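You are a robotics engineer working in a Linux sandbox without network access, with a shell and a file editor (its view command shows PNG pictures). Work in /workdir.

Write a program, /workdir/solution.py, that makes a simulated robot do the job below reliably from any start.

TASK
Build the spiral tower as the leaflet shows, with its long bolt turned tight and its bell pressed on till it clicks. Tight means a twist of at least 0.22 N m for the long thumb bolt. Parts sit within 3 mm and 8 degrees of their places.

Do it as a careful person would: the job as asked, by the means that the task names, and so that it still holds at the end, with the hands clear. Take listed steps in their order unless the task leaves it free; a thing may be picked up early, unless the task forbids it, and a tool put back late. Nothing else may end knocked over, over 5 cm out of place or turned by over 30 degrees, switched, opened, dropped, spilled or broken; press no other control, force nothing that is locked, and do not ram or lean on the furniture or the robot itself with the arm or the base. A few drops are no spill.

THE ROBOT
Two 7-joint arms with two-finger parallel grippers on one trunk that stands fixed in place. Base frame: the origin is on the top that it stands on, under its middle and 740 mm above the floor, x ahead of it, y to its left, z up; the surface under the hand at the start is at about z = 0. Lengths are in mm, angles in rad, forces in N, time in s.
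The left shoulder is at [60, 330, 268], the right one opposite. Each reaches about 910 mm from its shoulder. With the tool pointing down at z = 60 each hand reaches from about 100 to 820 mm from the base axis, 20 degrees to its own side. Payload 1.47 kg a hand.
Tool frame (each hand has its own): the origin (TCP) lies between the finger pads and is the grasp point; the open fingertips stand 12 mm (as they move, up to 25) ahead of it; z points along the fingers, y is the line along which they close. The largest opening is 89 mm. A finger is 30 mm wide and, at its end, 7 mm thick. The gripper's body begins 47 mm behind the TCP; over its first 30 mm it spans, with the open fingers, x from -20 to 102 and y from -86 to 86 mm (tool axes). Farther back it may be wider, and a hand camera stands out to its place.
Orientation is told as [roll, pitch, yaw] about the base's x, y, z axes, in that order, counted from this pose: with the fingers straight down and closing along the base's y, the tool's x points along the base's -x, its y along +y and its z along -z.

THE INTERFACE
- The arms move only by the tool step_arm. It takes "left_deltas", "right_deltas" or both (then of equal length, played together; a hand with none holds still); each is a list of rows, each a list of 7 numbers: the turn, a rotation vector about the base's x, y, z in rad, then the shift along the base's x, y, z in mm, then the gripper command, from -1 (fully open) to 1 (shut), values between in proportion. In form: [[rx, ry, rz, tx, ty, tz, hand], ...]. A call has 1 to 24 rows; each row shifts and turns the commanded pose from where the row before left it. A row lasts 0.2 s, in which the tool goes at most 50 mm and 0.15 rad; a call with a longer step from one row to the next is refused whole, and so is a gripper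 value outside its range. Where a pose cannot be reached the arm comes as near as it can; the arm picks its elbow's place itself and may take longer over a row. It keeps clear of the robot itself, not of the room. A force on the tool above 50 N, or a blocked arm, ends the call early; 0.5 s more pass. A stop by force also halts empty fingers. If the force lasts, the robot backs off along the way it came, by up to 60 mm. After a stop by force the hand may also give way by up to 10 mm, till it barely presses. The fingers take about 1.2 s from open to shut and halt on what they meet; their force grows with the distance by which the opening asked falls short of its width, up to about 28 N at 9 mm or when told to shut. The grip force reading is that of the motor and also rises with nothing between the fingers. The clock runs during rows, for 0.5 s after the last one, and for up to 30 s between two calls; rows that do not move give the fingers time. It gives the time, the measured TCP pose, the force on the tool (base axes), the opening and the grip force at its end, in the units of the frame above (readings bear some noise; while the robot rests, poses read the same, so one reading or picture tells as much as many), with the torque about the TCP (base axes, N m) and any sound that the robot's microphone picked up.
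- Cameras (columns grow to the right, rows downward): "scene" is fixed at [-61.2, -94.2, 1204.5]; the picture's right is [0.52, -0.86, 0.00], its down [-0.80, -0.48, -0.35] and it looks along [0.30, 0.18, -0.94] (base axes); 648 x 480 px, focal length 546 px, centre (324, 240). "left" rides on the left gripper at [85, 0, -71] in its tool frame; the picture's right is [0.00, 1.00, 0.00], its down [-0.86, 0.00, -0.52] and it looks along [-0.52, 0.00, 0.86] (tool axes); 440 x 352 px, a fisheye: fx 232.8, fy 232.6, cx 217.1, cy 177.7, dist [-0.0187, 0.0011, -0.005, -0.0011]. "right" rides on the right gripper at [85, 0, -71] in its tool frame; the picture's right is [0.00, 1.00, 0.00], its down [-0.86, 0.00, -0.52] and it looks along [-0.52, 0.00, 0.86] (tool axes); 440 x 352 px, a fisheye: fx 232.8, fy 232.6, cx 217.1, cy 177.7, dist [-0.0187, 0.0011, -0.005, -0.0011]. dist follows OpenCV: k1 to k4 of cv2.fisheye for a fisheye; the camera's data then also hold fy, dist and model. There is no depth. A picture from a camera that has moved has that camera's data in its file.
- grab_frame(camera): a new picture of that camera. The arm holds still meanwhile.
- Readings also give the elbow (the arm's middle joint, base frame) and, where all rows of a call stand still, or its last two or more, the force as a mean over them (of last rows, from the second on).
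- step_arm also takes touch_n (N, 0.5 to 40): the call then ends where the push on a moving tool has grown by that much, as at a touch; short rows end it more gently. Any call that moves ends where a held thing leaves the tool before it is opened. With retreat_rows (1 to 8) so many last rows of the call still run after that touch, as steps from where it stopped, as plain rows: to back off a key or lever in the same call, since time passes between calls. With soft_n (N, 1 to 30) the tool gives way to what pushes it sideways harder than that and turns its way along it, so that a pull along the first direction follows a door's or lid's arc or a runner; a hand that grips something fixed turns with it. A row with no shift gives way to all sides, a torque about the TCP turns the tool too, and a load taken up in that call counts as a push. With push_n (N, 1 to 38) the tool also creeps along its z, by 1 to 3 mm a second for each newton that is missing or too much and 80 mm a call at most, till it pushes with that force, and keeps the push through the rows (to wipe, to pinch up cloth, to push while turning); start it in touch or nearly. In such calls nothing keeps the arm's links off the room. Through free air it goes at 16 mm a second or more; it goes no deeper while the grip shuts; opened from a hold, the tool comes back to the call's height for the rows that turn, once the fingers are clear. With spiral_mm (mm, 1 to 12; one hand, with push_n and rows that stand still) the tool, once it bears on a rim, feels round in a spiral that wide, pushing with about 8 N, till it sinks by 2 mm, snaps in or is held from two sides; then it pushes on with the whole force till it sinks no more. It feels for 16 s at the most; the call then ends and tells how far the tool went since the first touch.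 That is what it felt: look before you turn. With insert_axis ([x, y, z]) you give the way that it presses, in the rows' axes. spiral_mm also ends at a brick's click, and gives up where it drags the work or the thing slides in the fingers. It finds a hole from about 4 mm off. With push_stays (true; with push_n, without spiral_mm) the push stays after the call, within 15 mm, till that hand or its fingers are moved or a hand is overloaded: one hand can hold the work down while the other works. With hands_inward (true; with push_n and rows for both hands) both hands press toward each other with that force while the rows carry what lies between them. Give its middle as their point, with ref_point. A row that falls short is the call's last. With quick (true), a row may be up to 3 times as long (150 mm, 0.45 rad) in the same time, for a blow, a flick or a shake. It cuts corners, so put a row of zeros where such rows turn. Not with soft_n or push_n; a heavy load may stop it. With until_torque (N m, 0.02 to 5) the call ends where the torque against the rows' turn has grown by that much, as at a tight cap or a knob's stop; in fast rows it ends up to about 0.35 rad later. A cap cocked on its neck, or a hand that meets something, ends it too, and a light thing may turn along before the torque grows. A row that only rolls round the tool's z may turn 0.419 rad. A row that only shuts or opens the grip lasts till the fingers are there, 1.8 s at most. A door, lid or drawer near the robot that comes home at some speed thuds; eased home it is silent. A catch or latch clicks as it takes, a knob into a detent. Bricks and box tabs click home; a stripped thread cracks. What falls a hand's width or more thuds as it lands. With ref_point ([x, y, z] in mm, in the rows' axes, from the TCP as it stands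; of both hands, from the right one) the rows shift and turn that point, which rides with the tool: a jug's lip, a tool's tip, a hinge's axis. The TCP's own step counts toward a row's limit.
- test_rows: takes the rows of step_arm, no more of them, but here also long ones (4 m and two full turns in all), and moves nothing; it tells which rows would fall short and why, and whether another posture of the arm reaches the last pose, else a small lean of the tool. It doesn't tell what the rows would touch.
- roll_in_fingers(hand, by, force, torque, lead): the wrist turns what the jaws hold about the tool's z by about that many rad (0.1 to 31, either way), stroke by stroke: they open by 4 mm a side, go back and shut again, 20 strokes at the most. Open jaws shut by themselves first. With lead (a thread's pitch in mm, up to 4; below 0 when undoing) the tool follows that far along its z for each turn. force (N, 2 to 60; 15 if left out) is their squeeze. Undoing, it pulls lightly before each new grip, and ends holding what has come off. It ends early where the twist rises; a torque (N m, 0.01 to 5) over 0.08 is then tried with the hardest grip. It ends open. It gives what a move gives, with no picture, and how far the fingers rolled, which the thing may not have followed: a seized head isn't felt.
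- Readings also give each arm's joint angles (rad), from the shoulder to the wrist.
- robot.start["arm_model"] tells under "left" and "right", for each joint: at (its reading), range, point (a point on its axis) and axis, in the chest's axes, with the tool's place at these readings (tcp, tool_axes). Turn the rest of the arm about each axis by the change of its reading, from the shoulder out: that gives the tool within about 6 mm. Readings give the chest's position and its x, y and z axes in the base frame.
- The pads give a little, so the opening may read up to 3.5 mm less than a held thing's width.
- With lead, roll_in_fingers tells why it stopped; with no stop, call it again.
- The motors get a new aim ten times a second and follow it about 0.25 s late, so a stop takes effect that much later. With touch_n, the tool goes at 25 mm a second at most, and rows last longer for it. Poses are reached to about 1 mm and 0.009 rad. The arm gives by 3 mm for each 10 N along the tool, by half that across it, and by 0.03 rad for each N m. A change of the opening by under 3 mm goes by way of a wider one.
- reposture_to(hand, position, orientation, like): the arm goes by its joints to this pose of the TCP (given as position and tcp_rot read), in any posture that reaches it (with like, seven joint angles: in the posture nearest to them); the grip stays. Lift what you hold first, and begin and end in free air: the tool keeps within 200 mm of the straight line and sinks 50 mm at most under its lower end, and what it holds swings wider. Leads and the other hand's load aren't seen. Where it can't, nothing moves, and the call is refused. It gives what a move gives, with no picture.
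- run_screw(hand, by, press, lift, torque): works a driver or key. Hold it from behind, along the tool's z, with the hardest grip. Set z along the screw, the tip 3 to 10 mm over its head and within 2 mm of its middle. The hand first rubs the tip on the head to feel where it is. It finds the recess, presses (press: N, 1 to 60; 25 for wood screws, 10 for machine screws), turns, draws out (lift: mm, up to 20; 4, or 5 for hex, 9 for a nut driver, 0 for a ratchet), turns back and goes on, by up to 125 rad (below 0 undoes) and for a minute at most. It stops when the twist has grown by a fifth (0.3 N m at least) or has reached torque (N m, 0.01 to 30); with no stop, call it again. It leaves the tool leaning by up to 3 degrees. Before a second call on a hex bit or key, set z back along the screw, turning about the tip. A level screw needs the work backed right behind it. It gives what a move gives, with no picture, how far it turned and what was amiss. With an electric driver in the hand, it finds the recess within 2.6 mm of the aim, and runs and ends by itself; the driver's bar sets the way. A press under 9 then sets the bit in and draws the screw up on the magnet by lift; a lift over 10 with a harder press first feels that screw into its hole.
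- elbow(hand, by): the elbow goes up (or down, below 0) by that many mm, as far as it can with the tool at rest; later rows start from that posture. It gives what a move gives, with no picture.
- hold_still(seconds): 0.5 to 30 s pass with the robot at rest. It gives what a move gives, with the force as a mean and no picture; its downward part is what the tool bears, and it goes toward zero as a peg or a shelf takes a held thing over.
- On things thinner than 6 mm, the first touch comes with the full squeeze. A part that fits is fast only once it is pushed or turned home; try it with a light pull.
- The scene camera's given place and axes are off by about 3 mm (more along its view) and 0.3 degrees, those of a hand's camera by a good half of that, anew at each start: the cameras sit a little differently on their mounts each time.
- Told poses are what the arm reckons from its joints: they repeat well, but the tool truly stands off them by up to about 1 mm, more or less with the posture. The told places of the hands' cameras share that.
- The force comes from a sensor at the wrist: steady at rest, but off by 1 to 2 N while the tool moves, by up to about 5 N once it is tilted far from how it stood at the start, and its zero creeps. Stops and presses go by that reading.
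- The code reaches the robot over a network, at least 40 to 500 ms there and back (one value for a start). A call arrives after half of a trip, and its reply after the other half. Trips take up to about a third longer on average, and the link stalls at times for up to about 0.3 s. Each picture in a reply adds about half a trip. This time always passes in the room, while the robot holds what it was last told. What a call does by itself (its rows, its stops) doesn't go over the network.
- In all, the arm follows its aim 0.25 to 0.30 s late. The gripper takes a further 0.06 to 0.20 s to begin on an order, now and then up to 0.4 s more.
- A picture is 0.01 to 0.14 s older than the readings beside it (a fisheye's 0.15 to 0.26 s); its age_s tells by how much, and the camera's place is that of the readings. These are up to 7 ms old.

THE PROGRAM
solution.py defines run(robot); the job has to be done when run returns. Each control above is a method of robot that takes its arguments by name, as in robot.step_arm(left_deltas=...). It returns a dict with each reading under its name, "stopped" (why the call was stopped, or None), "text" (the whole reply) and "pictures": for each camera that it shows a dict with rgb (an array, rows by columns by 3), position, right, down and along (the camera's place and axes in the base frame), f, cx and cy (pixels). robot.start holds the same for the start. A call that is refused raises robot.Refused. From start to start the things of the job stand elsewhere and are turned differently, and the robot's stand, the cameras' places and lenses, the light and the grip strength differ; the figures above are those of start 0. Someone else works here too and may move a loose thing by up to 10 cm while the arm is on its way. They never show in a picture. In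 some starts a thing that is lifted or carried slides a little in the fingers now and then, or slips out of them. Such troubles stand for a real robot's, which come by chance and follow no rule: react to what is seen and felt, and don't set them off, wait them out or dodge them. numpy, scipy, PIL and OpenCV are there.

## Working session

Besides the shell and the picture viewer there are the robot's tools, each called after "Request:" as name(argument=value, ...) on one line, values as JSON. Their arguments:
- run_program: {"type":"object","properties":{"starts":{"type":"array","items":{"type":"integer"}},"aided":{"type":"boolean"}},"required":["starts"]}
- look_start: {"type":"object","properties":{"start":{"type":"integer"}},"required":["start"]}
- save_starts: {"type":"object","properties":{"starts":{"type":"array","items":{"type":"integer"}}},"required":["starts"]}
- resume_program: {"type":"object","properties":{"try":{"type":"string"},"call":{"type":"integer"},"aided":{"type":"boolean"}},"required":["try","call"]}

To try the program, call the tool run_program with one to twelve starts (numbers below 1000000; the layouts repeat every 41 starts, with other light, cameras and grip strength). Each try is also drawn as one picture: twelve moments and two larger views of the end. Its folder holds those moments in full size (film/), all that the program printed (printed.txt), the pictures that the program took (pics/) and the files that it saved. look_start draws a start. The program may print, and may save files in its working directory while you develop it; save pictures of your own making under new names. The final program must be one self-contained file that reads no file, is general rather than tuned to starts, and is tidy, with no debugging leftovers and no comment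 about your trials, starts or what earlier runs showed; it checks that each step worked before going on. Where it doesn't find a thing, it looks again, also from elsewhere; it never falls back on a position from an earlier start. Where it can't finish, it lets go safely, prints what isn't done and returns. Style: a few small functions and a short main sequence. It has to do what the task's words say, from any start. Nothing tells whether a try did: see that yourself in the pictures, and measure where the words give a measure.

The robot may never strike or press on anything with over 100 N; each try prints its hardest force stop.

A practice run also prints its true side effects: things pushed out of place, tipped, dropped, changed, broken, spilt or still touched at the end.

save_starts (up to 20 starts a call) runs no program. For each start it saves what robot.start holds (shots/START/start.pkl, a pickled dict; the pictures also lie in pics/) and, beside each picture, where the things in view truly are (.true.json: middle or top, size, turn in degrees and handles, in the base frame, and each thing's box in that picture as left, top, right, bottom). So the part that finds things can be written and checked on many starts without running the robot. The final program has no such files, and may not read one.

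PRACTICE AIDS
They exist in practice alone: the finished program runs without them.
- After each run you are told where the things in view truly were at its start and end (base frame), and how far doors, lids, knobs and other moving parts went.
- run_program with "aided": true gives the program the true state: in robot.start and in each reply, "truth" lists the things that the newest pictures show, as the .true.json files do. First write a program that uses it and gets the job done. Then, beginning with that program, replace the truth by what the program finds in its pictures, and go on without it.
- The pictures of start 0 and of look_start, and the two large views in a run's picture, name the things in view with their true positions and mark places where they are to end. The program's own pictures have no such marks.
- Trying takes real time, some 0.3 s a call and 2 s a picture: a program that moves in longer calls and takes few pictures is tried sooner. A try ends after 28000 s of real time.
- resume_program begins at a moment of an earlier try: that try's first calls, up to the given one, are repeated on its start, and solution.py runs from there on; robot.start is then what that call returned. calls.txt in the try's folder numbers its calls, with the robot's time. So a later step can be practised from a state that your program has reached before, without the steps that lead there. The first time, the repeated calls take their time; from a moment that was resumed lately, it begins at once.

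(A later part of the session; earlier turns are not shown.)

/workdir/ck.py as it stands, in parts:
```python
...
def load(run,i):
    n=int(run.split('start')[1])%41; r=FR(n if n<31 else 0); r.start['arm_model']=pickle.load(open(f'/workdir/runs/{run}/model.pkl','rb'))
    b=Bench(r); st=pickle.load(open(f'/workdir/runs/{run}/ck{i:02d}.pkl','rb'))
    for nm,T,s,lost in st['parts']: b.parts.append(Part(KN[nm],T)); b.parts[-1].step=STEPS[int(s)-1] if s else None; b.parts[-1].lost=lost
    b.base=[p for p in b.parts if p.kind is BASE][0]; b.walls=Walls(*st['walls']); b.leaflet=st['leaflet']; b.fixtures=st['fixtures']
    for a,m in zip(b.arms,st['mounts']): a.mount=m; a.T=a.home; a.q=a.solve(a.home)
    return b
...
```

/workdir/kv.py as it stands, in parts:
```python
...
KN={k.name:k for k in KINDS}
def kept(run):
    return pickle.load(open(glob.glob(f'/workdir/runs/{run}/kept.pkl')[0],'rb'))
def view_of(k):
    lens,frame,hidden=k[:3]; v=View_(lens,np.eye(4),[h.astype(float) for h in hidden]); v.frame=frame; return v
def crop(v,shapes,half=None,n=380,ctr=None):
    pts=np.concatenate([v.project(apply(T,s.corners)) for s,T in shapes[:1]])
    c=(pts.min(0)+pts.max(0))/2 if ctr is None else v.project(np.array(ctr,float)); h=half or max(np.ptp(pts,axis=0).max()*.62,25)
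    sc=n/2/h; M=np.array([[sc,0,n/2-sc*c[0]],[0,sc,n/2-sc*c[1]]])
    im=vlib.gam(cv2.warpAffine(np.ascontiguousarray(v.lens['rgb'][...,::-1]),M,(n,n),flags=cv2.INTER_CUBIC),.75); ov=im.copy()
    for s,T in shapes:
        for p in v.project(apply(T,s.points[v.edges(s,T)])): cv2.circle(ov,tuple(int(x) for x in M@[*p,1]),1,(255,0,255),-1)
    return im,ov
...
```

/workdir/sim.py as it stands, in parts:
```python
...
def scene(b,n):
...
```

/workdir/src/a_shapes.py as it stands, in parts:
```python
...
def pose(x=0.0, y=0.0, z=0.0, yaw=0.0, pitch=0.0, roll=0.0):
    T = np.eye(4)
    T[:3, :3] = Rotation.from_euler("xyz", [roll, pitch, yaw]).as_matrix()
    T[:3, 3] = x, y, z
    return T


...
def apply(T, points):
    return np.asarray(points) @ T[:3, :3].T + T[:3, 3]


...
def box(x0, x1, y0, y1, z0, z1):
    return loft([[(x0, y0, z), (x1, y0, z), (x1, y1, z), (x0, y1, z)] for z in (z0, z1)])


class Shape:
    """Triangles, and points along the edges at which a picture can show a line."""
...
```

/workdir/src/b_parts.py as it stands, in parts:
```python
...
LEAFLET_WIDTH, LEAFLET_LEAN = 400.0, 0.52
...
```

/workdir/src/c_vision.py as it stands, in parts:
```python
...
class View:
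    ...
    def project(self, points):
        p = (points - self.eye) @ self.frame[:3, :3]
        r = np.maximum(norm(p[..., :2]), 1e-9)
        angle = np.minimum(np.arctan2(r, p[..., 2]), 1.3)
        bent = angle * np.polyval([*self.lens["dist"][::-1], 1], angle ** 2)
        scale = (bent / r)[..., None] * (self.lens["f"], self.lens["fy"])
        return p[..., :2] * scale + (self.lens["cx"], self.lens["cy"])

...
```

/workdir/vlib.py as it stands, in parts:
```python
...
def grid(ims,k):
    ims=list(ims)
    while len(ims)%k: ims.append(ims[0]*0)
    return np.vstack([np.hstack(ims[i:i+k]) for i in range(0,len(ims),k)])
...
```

View /workdir/runs/023_start12/film.png

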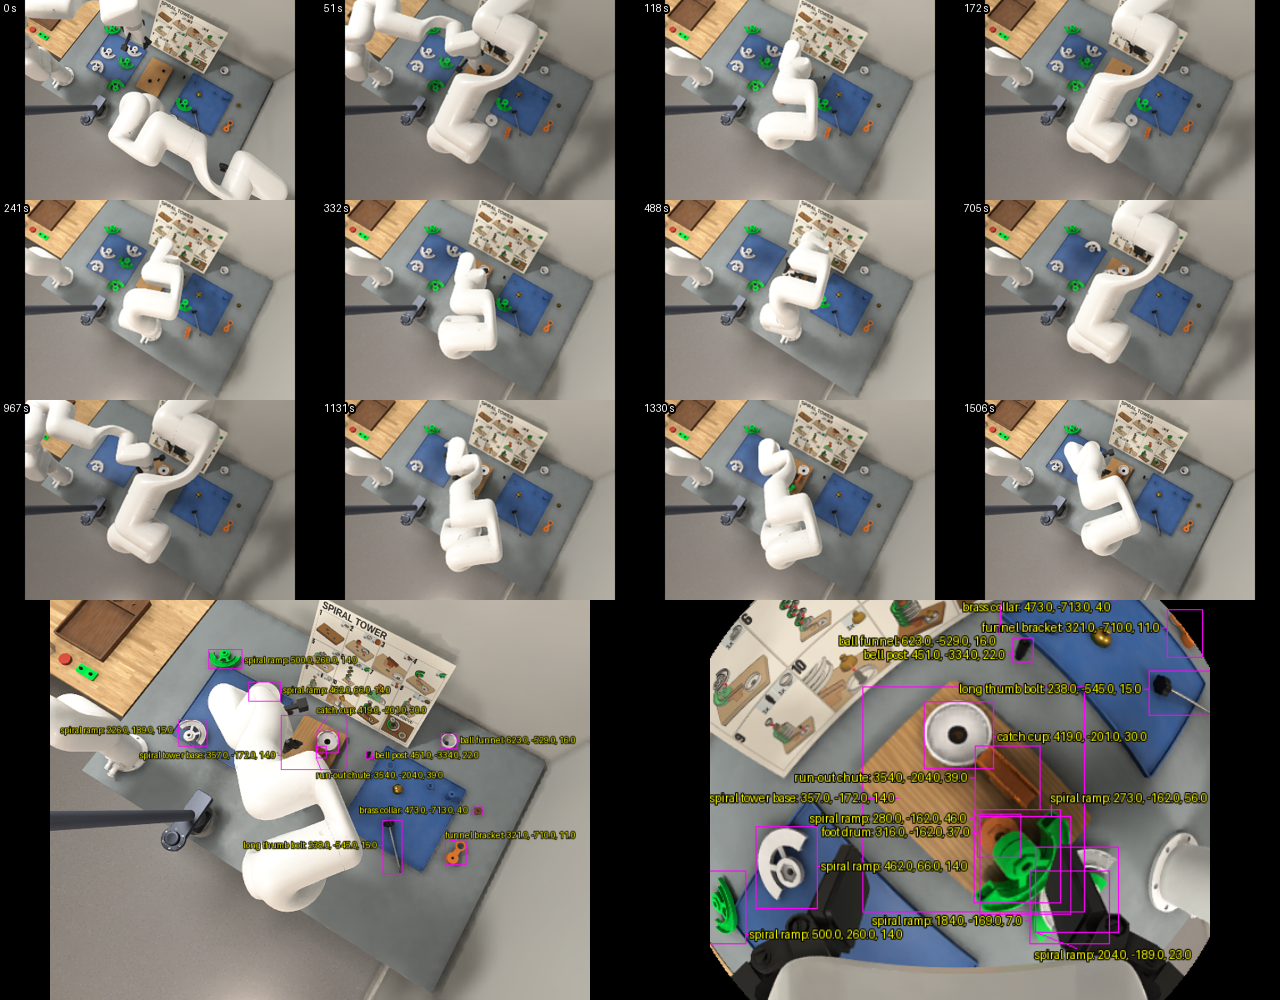

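```bash
cd /workdir; awk '$1>=286 && $1<=330' runs/023_start12/log.txt | grep -v '  >' | cut -c1-190 | head -24; echo; echo == 14; ./seg2 023_start14 60 323 | cut -c1-200 | head -50
```

```text
286 532/1168 green []
289 539/1174 green []
316 576/1219 green [('green r', 307, -396, 10, 62), ('green r', 307, -397, 15, 62), ('green r', 307, -397, 15, 59), ('green r', 307, -398, 10, 58), ('green r', 284, -420, 39, 13), ('green r'
326 601/1326 examine green ramp 16 0.68 877 [ 307.29 -397.82   15.21] [-0.01  0.01  1.  ] #40
326 601/1327 examine green ramp 16 0.68 894 [ 307.29 -397.82   15.21] [-0.01  0.01  1.  ] #41
326 601/1327 examine green ramp 16 0.71 881 [ 307.29 -397.82   15.21] [-0.01  0.01  1.  ] #42
326 601/1328 plan right 3.58 True 22 [ 0.   -0.   37.29] [ 0. -0. -1.] [ 315.88 -161.93   69.85] 1.0
330 635/1357 locate green ramp [0.71 0.65 0.65 0.58] [ 326.07 -398.45    4.01] [ 0.08  0.36 -0.32  0.01  0.01 -0.01] #43
330 635/1358 plan right 3.02 True 22 [-0.    0.   37.17] [-0.  0. -1.] [ 315.88 -161.93   69.85] 1.0

== 14
69 145 TROUBLE INJECTED foot drum at [243. -53. 111.] tilt 0.7
75 153 orange [(foot dr', 233, -119, 18, 48)
85 174 examine foot drum 10 0.7 236 [233.4 -119.5 19.3] [-0.0 0. -1.] #2
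89 210 plan left 4.1 False 39.5 [-2.8 10.8 1.3] [0.1 -0.4 0.9] [385.2 10.4 20.6] -0.03
106 259 lay  [0.0 0.2 -0.8 0. 0. -0.]
108 262 > step_arm ['left hand out of reach, approached as far as the arm can: row 3 (row 3: the arm is stretched; short by 16.0 m
109 262 > step_arm ['left hand out of reach, approached as far as the arm can: row 1 (row 1: the arm is stretched; short by 15.0 m
115 270 orange [(foot dr', 381, 23, 14, 17)
125 289 examine foot drum 10 0.3 229 [377.9 19.4 22.2] [-0.9 -0.3 -0.0] #8
129 327 orange [(foot dr', 380, 23, 14, 16)
139 350 examine foot drum 10 0.2 245 [377.2 21.2 21.3] [-0.9 -0.2 0.] #11
161 407 orange [(foot dr', 384, 30, 14, 26)
171 429 examine foot drum 10 0.3 268 [384.9 23.3 23.4] [0.9 0.2 0.2] #14
182 483 examine foot drum 10 0.2 242 [376.9 21.6 21.7] [-0.9 -0.3 -0.0] #17
207 546 orange [(foot dr', 383, 22, 14, 27)
217 568 examine foot drum 10 0.3 266 [385.7 21.7 22.6] [0.9 0.2 0.2] #20
242 630 orange [(foot dr', 382, 21, 14, 28)
252 651 examine foot drum 10 0.2 232 [376.9 23.3 18.3] [-0.9 -0.3 -0.0] #23
252 651 TROUBLE the foot drum is not to be found
256 690 orange [(foot dr', 381, 22, 14, 16)
266 710 examine foot drum 10 0.2 270 [385.0 24.6 21.4] [0.9 0.2 0.3] #26
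270 747 orange [(foot dr', 380, 22, 14, 16)
280 770 examine foot drum 10 0.3 268 [384.8 22.8 23.7] [0.9 0.2 0.3] #29
302 827 orange [(foot dr', 385, 28, 14, 26)
306 839 Traceback (most recent call last):
306 839 === step 99 end
309 847 orbit #32
312 850 orbit #33
315 853 orbit #34
319 861 orbit #35
323 868 orbit #36
```

```bash
cd /workdir; echo == 19; ./seg2 023_start19 60 110 | head -8; echo == 18; ./seg 023_start18 380 460 | cut -c1-200; echo == 17;  ./seg2 023_start17 610 832 | head -50
```

```text
== 19
64 128 TROUBLE INJECTED foot drum at [411. -124. 158.] tilt 0.3
70 139 orange [(foot dr', 501, -190, 14, 27)
80 156 examine foot drum 10 0.6 222 [501.1 -190.6 20.2] [-0.3 -0.9 0.0] #2
80 156 TROUBLE no grip suits the foot drum
84 191 orange [(foot dr', 498, -189, 19, 24)
94 209 examine foot drum 10 0.6 218 [500.9 -190.5 19.9] [-0.3 -0.9 0.0] #5
94 209 TROUBLE no grip suits the foot drum
98 246 orange [(foot dr', 500, -187, 19, 26)
== 18
383 605 TROUBLE INJECTED funnel bracket at [333. -509. 126.] tilt 0.2
389 615 orange [('funnel ', 391, -647, 11, 58), ('funnel ', 394, -652, 11, 43), ('funnel ', 390, -644, 16, 23), ('funnel ', 394, -651, 15, 23), ('funn
395 626 examine funnel bracket 11 0.6 378 [391.7 -647.5 11.1] [-0.0 0.0 1.] #59
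395 626 plan right 5.2 False 34 [5.2 -1.8 41.6] [-0.5 0.1 -0.8] [402.6 7.1 0.] 1.0
399 646 locate funnel bracket [0.6 0.6 0.6 0.6] [411.3 -641.3 0.] [-0.8 0.7 -0.2 0.0 0.0 0.0] #61
399 646 plan right 4.6 False 34 [9.6 -2.5 38.4] [-0.5 0.1 -0.8] [402.5 7.3 0.] 1.0
406 657 down None [0.1 0.1 0.2 -0. -0. 0.] [-0.7 1.4 -0.6]
407 658 gripped 34.1
409 659 locate funnel bracket [0.5 0.4 0.4 0.4] [409.9 -644.6 0.0] [-1.3 -3.2 0.0 0. -0. 0.0] #62
409 659 NoWay right [416. -632.2 38.9] [409.1 19.4 92.8] [-0.2 -0.5 -0.8] [-0.4 0.3 -0.0 2.2 -0.9 0.7 -0.8] [0.8 0.7 0. 1.3 -0.1 1.6 -0.1] True
409 659 TROUBLE there is no clear way
410 662 NoWay right [416. -632.2 38.9] [385.1 34.6 92.8] [0.1 -0.5 -0.8] [-0.4 0.3 -0.0 2.2 -0.9 0.7 -0.8] [1.0 0.5 0. 1.7 -0.4 1.3 -0.6] True
417 672 orange [('funnel ', 391, -650, 11, 58), ('funnel ', 393, -653, 11, 41), ('funnel ', 390, -636, 16, 16), ('funnel ', 400, -660, 15, 15), ('funn
423 683 examine funnel bracket 11 0.6 377 [391.5 -650.1 11.4] [0. 0.0 1.] #63
423 683 plan right 6.7 False 34 [12.2 -7.1 26.9] [-0.7 0.4 -0.5] [389.0 21.9 0.] 1.0
424 700 NoWay right [454.6 -577.5 138.6] [419.8 -630.6 96.6] [-0.5 -0.6 -0.5] [-0.4 0.0 0.0 2.2 -0.7 0.8 0.1] [-0.3 0.4 0. 2.0 -0.9 1.3 2.5] False
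424 700 plan right 6.9 False 34 [8.5 -2.3 38.5] [-0.7 0.2 -0.5] [389.0 21.9 0.] 1.0
424 700 NoWay right [454.6 -577.5 138.6] [414.6 -633.2 108.3] [-0.3 -0.7 -0.5] [-0.4 0.0 0.0 2.2 -0.7 0.8 0.1] [-0.3 0.3 0. 2.2 -1.1 1.1 2.4] False
424 700 plan right 6.8 False 34 [17.4 -4.7 29.5] [-0.4 0.1 -0.9] [370.8 21.8 0.] 1.0
427 716 locate funnel bracket [0.6 0.6 0.6 0.6] [410.8 -642.0 0.] [-0.1 0.6 -0.1 0.0 -0. 0.] #65
427 716 plan right 6.0 False 34 [17.6 -4.7 28.6] [-0.4 0.1 -0.9] [401.8 9.1 0.] 1.0
434 727 down None [0.0 0.2 0.4 -0. -0.0 0.] [-0.3 1. -0.3]
435 728 gripped 34.1
437 729 locate funnel bracket [0.4 0.4 0.4 0.4] [410.5 -644.1 0.0] [-0.3 -2.0 0. 0. -0. 0.0] #66
437 729 NoWay right [417.9 -625.1 29.4] [409.3 28.1 83.4] [-0.1 -0.3 -0.9] [-0.5 0.3 -0.0 2.2 -0.8 0.5 -1.0] [0.8 0.6 0. 1.6 -0.1 1.3 -0.2] True
437 729 TROUBLE there is no clear way
438 732 NoWay right [417.9 -625. 29.4] [351.6 29.1 83.4] [0.3 -0.1 -0.9] [-0.5 0.3 -0.0 2.2 -0.8 0.5 -1.0] [1.0 0.1 0. 2.3 -0.7 0.7 -1.1] True
446 743 orange [('funnel ', 392, -650, 11, 57), ('funnel ', 393, -653, 11, 40), ('funnel ', 390, -638, 16, 17), ('funnel ', 400, -660, 15, 13), ('funn
452 754 examine funnel bracket 11 0.6 377 [391.6 -650.2 11.2] [-0. 0.0 1.] #67
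452 754 plan right 7.8 False 34 [5.3 -1.6 41.5] [-0.5 0.1 -0.8] [370.8 -21.8 0.] 1.0
453 770 NoWay right [455. -577.9 138.8] [413.4 -636.4 111.4] [-0.2 -0.5 -0.8] [-0.4 0.0 0.0 2.2 -0.7 0.8 0.1] [-0.4 0.1 0. 2.2 -0.9 0.8 -0.9] False
453 770 TROUBLE no grip suits the funnel bracket
457 778 orange [('funnel ', 392, -650, 11, 56), ('funnel ', 394, -653, 10, 39), ('funnel ', 391, -637, 16, 16), ('funnel ', 399, -659, 15, 14), ('funn
== 17
619 1344 examine bell post 3 0.1 116 [462.0 -20.4 48.4] [0.1 0.0 0.9] #97
622 1381 black [(bell po', 464, -9, 21, 11)
633 1406 examine bell post 3 0.2 109 [467.8 0.9 21.8] [0.2 -0.1 -0.9] #100
662 1471 black [(bell po', 424, -82, 6, 26)
673 1493 examine bell post 10 0.3 147 [423.9 -82.6 5.8] [-0.0 1. -0.0] #103
673 1493 TROUBLE no grip suits the bell post
677 1527 black [(bell po', 469, -11, 43, 14)
688 1552 examine bell post 3 0.1 136 [468.0 -23.5 42.2] [-0.0 -0.5 -0.8] #106
701 1603 examine bell post 1 0.1 78 [303.2 -66.3 46.2] [0.1 0.2 -0.9] #109
705 1641 black [(bell po', 301, -25, 43, 19)
716 1656 examine bell post 1 0.1 91 [288.5 -2.9 43.8] [0.2 -0.1 -0.9] #112
727 1710 examine bell post 3 0.1 116 [485.2 -0.7 18.9] [0.0 -0.0 -0.9] #115
756 1776 black [(bell po', 424, -82, 6, 26)
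767 1799 examine bell post 10 0.3 147 [423.8 -82.5 6.0] [-0.0 1. -0.0] #118
767 1799 TROUBLE no grip suits the bell post
771 1833 black [(bell po', 476, -6, 21, 15)
782 1858 examine bell post 3 0.0 131 [470.2 -9.3 18.0] [0.4 -0.1 -0.8] #121
797 1915 examine bell post 1 0.1 136 [308.6 -77.8 48.9] [0.2 -0.2 -0.9] #124
801 1952 black [(bell po', 476, -5, 21, 19)
812 1977 examine bell post 3 0.2 141 [495. 7.3 19.9] [0.3 0.8 0.3] #127
813 2008 Traceback (most recent call last):
813 2008 === step 99 end
817 2016 orbit #130
821 2024 orbit #131
826 2029 orbit #132
829 2036 orbit #133
832 2043 orbit #134
```

```bash
cd /workdir; ./seg 023_start17 585 622 | cut -c1-170; cat kk.py | head -20; export OMP_NUM_THREADS=1; python - <<'E'
from kv import *
ims=[]
for run,ids,half in (('023_start14',(8,9,10),None),('023_start19',(2,3,4),110),('023_start17',(103,104,105),70),('023_start18',(59,60,61),120)):
    K=kept(run)
    for i in ids:
        a,b=crop(view_of(K[i]),[(KN[K[i][3]].shape,K[i][4])],half,n=300); ims+=[a,b] if i==ids[0] else [a]
cv2.imwrite('tmp/k.png',vlib.grid(ims,4))
E
```

```text
587 1248 after [0.2 0.5 0.5] 0.5 [0.0 -0.1 -2.2 0.0 -0.0 0.3] #92
587 1248 === step 14 bell post
587 1248 plan right 1.8 True 13.5 [0. -0. 45.9] [0. 0. -1.] [288.6 -115.2 15.3] 1.0
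592 1256 locate bell post [0.0 -0.0 0.0 -0.0] [440.5 -125.9 -0.] [7.0 5.4 0. -0. 0. 0.] #93
596 1263 black [('bell po', 455, -6, 28, 10), ('bell po', 463, -19, 43, 9)]
608 1290 examine bell post 3 0.3 140 [469.2 -11.7 22.1] [0.1 -0.1 -0.9] #94
619 1344 examine bell post 3 0.1 116 [462.0 -20.4 48.4] [0.1 0.0 0.9] #97
622 1381 black [('bell po', 464, -9, 21, 11), ('bell po', 463, -8, 21, 9)]
import sys; sys.path.insert(0,'/workdir')
from kv import *
ims=[]
for a in sys.argv[1:]:
    run,idx=a.split(':'); K=kept(run)
    for i in idx.split(','):
        raw=i.endswith('r'); i=int(i.rstrip('r')); im=crop(view_of(K[i]),[(KN[K[i][3]].shape,K[i][4])],n=330)[0 if raw else 1]
        cv2.putText(im,f'{run[-2:]}:{i}',(5,15),0,.5,(0,255,255)); ims.append(im)
cv2.imwrite('/workdir/tmp/k.png',vlib.grid(ims,4))
```

View /workdir/tmp/k.png

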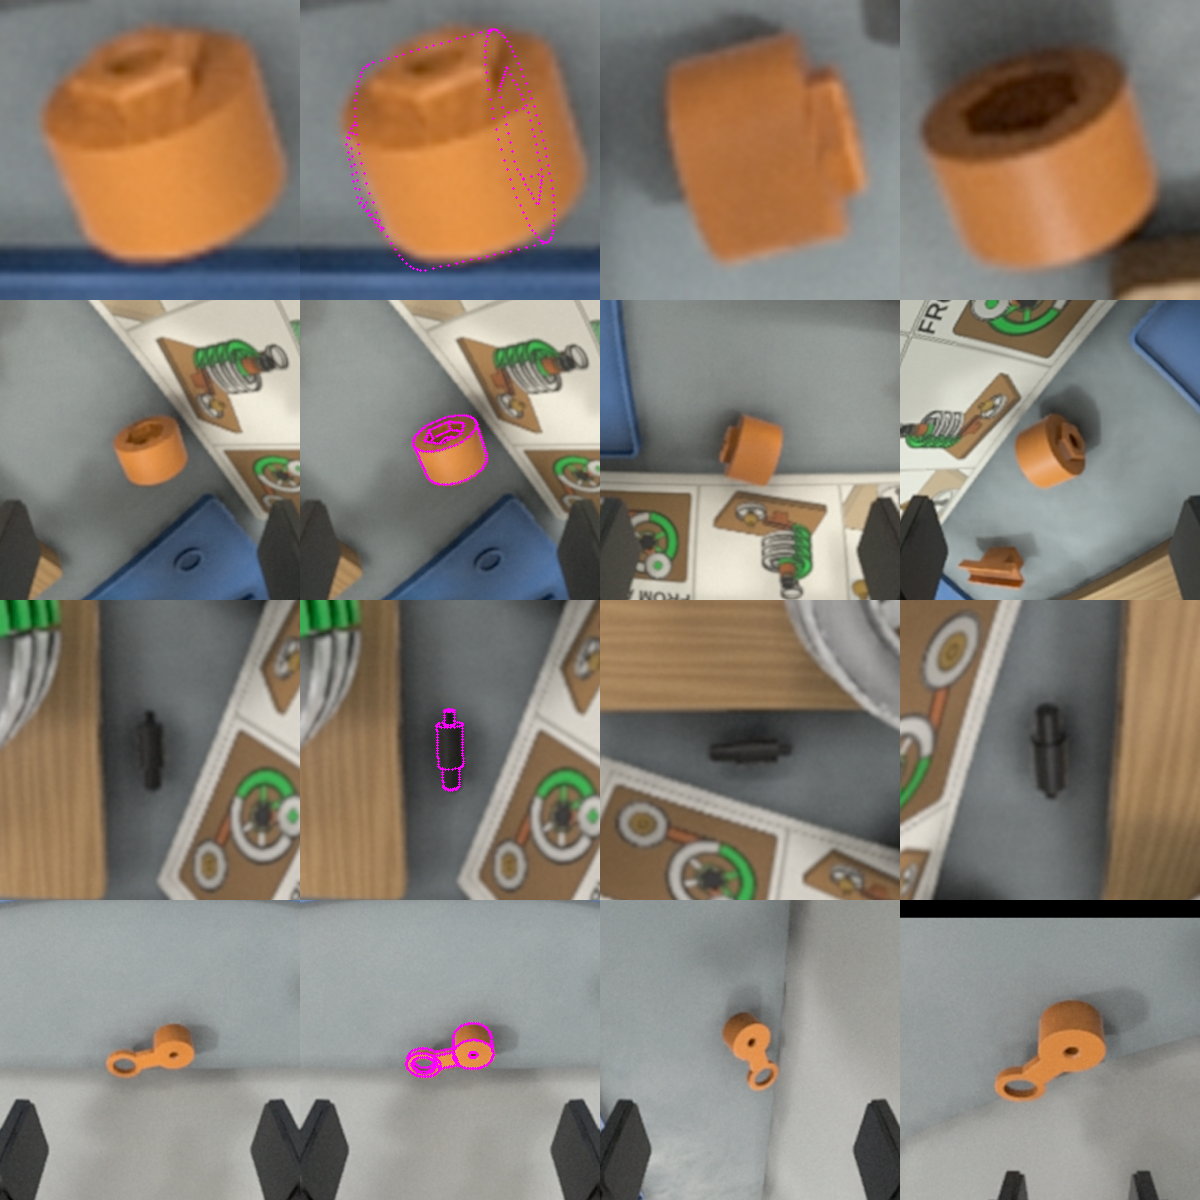

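```bash
cd /workdir; grep -h "blocked" runs/023_start13/log.txt | cut -c1-330; ./seg 023_start13 525 570 | cut -c1-200; grep -h walls runs/023_start*/log.txt | cut -c1-80; python - <<'E'
import cv2,vlib,glob
ims=[]
for n in (17,12,13,14,15,16,18,19,0,1,3,5):
    im=cv2.imread(glob.glob(f'/workdir/shots/{n}/pics/*scene.png')[0])[0:330,150:600]; im=cv2.resize(im,(330,242)); cv2.putText(im,str(n),(5,20),0,.7,(0,0,255),2); ims.append(im)
cv2.imwrite('/workdir/tmp/k.png',vlib.grid(ims,4))
E
```

```text
540 1042/1798   > step_arm ['the right upper arm leant on something, up to 60 N', 'hardest press of base, trunk or arm so far: 60 N', 'stopped in row 7 (right hand): the arm was blocked (upper arm on something outside); the commanded pose is now the measured one']
540 1042/1798 TROUBLE stopped in row 7 (right hand): the arm was blocked (upper arm on something outside); the commanded pose is now the measured one
529 1023 down None [-0.2 -0.4 -0.2 0. 0. 0.] [0.3 0.1 1.7]
530 1025 gripped 33.8
532 1026 locate thumb bolt [0.7 0.6 0.7 0.6] [214.9 -148.6 2.3] [-0.0 -0.7 0.0 0. -0. 0.] #84
537 1034 TROUBLE INJECTED thumb bolt at [56. -164. 93.] tilt 0.0
539 1038 NoWay right [56.2 -164.6 92.5] [200.0 -120.3 205.4] [-0. -0.5 -0.8] [2.3 -0.5 -0.0 3.0 -0.5 1.2 2.5] [1.1 -0.3 0. 2.4 -0.2 1.5 2.8] False
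540 1042 > step_arm ['the right upper arm leant on something, up to 60 N', 'hardest press of base, trunk or arm so far: 60 N', 'stopped in row 7 (righ
540 1042 TROUBLE stopped in row 7 (right hand): the arm was blocked (upper arm on something outside); the commanded pose is now the measured one
541 1046 > step_arm ['hardest press of base, trunk or arm so far: 60 N']
547 1058 black [('thumb b', 155, -178, 9, 31)]
557 1083 > step_arm ['left hand out of reach, approached as far as the arm can: row 3 (row 3: the arm would meet the other arm; short by 8.0 mm and 0.
558 1084 > step_arm ['left hand out of reach, approached as far as the arm can: row 1 (row 1: the arm would meet the other arm; short by 21.0 mm and 0
559 1086 > reposture_to ['hardest press of base, trunk or arm so far: 60 N']
561 1090 > step_arm ['left hand out of reach, approached as far as the arm can: row 2 (row 2: the arm would meet the other arm; short by 23.0 mm and 0
562 1091 > step_arm ['left hand out of reach, approached as far as the arm can: row 1 (row 1: the arm would meet the other arm; short by 24.0 mm and 0
563 1094 > reposture_to ['hardest press of base, trunk or arm so far: 60 N']
566 1099 examine thumb bolt 4 0.6 409 [155.3 -178.0 14.4] [-0.9 -0.2 0.0] #85
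566 1099 plan left 5.1 False 33 [13.9 0. 142.7] [-0.8 -0. 0.5] [248.3 -133.3 6.3] 0.09
568 1122 REFUSED reposture_to it found no way there; nothing moved
570 1126 REFUSED reposture_to it found no way there; nothing moved
570 1126 NoWay left [439.6 329.7 218.9] [93.0 -190.8 98.8] [-0.5 -0.1 -0.8] [0.0 -0.2 -0.0 2.3 -0. 1.0 0.] [1.2 0.4 0. 1.9 0.7 0.9 -2.1] False
570 1126 plan left 5.6 False 33 [13.8 -0. 144.8] [-0.9 0. 0.4] [248.3 -133.3 6.3] 0.09
570 1126 REFUSED reposture_to it found no way there; nothing moved
27 37/54 walls [-824.  420.  716.] [ 540. -206.]
26 40/49 walls [-526.  718.  718.] [538. 108.]
26 39/51 walls [-478.  774.  672.] [480. 158.]
27 35/48 walls [-824.  420.  720.] [ 530. -206.]
26 29/41 walls [-626.  620.  716.] [530. -16.]
26 34/44 walls [-678.  568.  722.] [528. -38.]
26 36/46 walls [-678.  566.  720.] [528.  30.]
23 31/40 walls [-726.  520.  720.] [ 532. -106.]
```

View /workdir/tmp/k.png

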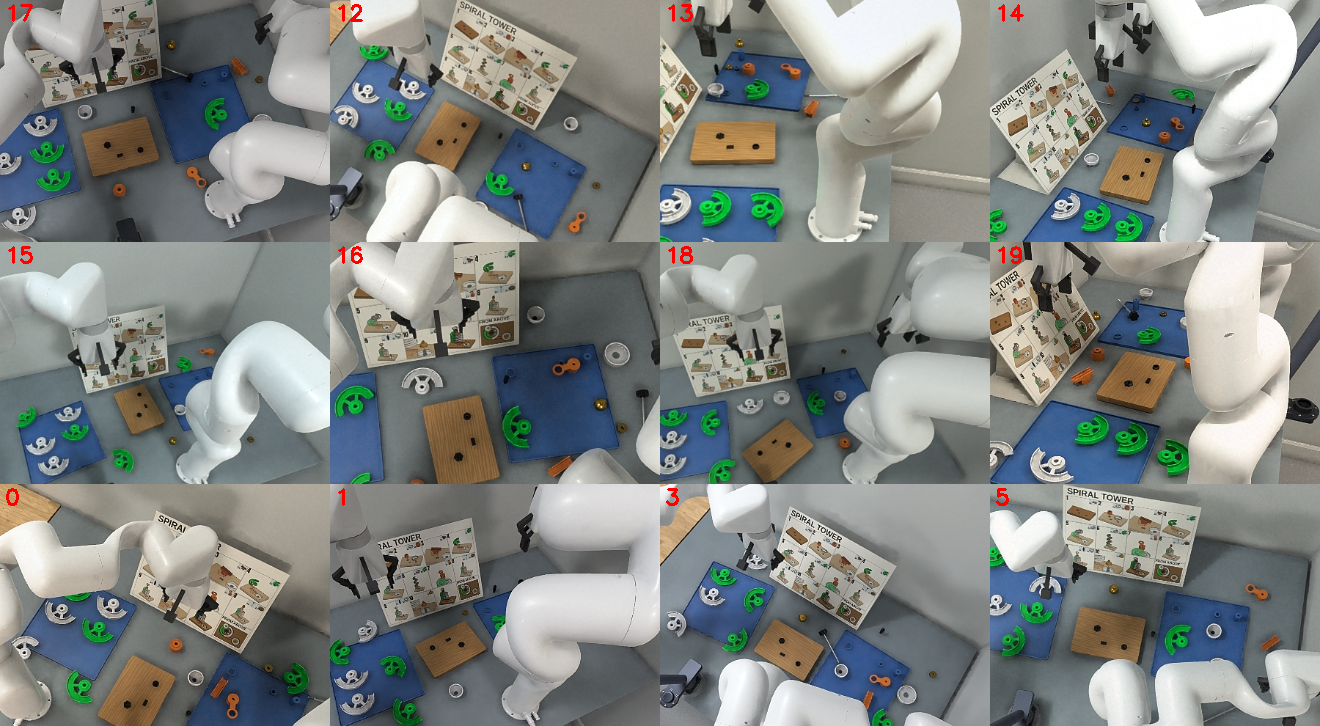

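```bash
cd /workdir; ls runs/023_start17/film; python - <<'E'
import cv2,vlib,glob
ims=[]
for f in sorted(glob.glob('/workdir/runs/023_start17/film/*'))[:12]:
    im=cv2.imread(f); im=cv2.resize(im,(648,480))[0:330,100:550]; im=cv2.resize(im,(330,242)); cv2.putText(im,f.split('/')[-1][:14],(5,20),0,.6,(0,0,255),2); ims.append(im)
cv2.imwrite('/workdir/tmp/k.png',vlib.grid(ims,4))
E
./seg2 023_start17 530 590
```

```text
00_0s.png
01_50s.png
02_139s.png
03_192s.png
04_287s.png
05_400s.png
06_637s.png
07_872s.png
08_1147s.png
09_1380s.png
10_1742s.png
11_2043s.png
535 977 TROUBLE INJECTED thumb bolt at [413. -251. 155.] tilt 0.6
541 984 black [(thumb b', 400, -181, 13, 27)
550 1003 examine thumb bolt 7 0.6 429 [400.6 -182.0 12.1] [-0.2 -0.9 0.1] #84
554 1035 plan right 3.9 True 33 [14.2 0. 161.6] [-0.7 0. -0.7] [333.2 -15.2 18.9] 1.0
572 1069 insert l change [0.1 -0.7 7.3 -0. 0. -0.] [-0.5 0.2 -0.4]
576 1072 after [0.0 0.0 0.0] 0.4 [-0.0 -0.0 6.2 -0. 0. 0.6] #91
576 1072 === step 13 tighten
582 1147 > roll_in_fingers ['fingers rolled: 18.326', 'strokes: 7']
583 1210 > roll_in_fingers ['fingers rolled: 15.708', 'strokes: 6']
584 1246 > roll_in_fingers ['fingers rolled: 4.049', 'strokes: 4', 'stopped: the twist at the wrist rose to the torque asked for']
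584 1246 roll the twist at the wrist rose to the torque asked for [333.5 -14.5 185.4]
587 1248 after [0.2 0.5 0.5] 0.5 [0.0 -0.1 -2.2 0.0 -0.0 0.3] #92
587 1248 === step 14 bell post
```

View /workdir/tmp/k.png

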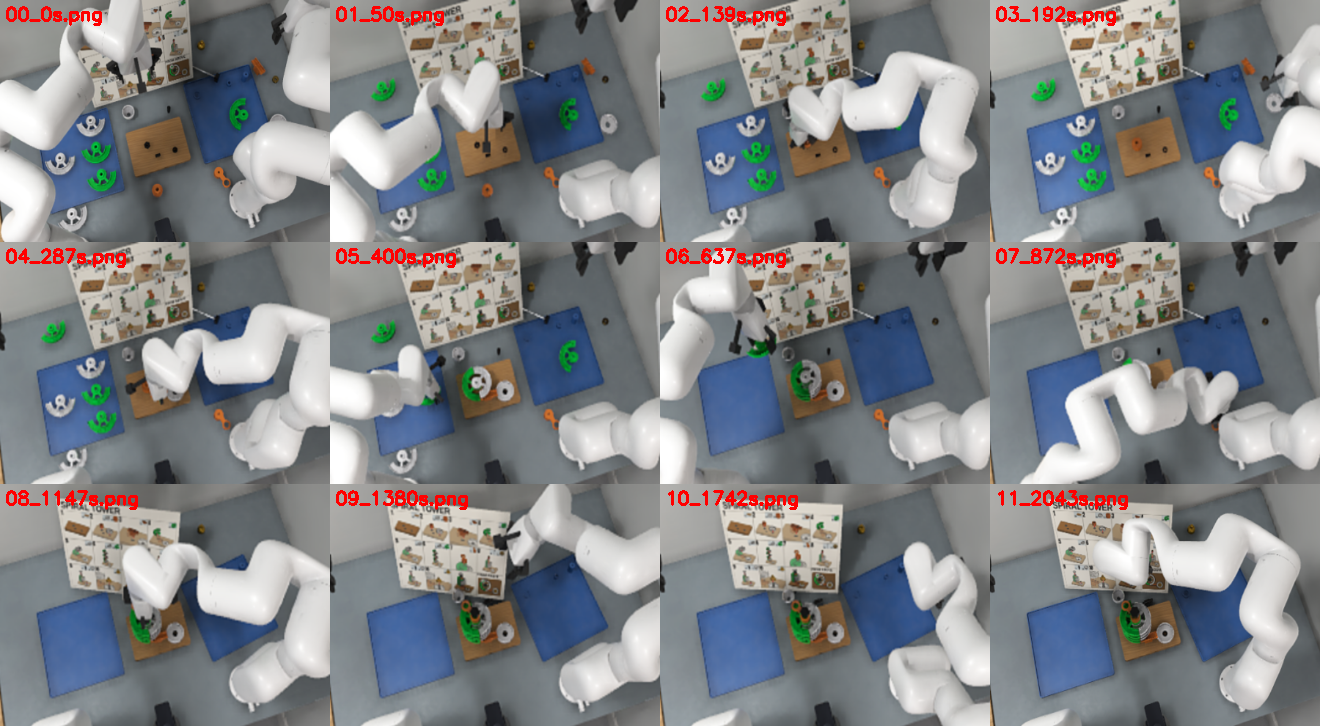

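```bash
cd /workdir; ./seg 023_start17 515 551 | cut -c1-170; export OMP_NUM_THREADS=1; python - <<'E'
from kv import *
import ck
b=ck.load('023_start17',0); L=Shape(apply(pose(528,-38)@pose(pitch=LEAFLET_LEAN),box(0,5,-200,200,0,305)),spacing=6)
K=kept('023_start17'); ims=[]
for i in (80,81,82,83,84,85):
    v=view_of(K[i]); im=np.ascontiguousarray(v.lens['rgb'][...,::-1]).copy()
    for p in v.project(L.points): cv2.circle(im,tuple(int(x) for x in p),1,(255,0,255),-1)
    cv2.putText(im,str(i),(5,20),0,.6,(0,0,255),2); ims.append(im)
cv2.imwrite('tmp/k.png',vlib.grid(ims,3))
E
```

```text
515 946 after [0.4 0.3 0.2] 0.4 [0.4 -0.0 -0.4 -0. 0. -0.] #81
515 946 === step 12 thumb bolt
515 946 plan right 2.2 False 33 [14.4 0. 152.2] [-1. 0. -0.0] [308.3 -357.9 6.4] 0.09
520 956 locate thumb bolt [0.7 0.6 0.7 0.6] [597.2 -242.1 2.3] [0.7 2.9 -4. 0. -0. 0.0] #82
520 956 plan right 1.7 False 33 [17.8 0. 152.5] [-1. -0. -0.0] [308.8 -358.4 6.4] 0.09
526 965 down None [0.4 -0.2 0.1 -0. -0. -0.] [-1.9 0. 2.2]
527 967 gripped 34.0
529 968 locate thumb bolt [0.5 0.5 0.5 0.5] [597.8 -240.2 2.3] [0.5 1.9 0.0 -0. 0. 0.0] #83
535 977 TROUBLE INJECTED thumb bolt at [413. -251. 155.] tilt 0.6
541 984 black [('thumb b', 400, -181, 13, 27), ('thumb b', 397, -190, 9, 9)]
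550 1003 examine thumb bolt 7 0.6 429 [400.6 -182.0 12.1] [-0.2 -0.9 0.1] #84
550 1003 plan right 4.4 True 33 [12.4 -0. 161.4] [-0.7 0. -0.7] [333.2 -15.2 18.9] 1.0
```

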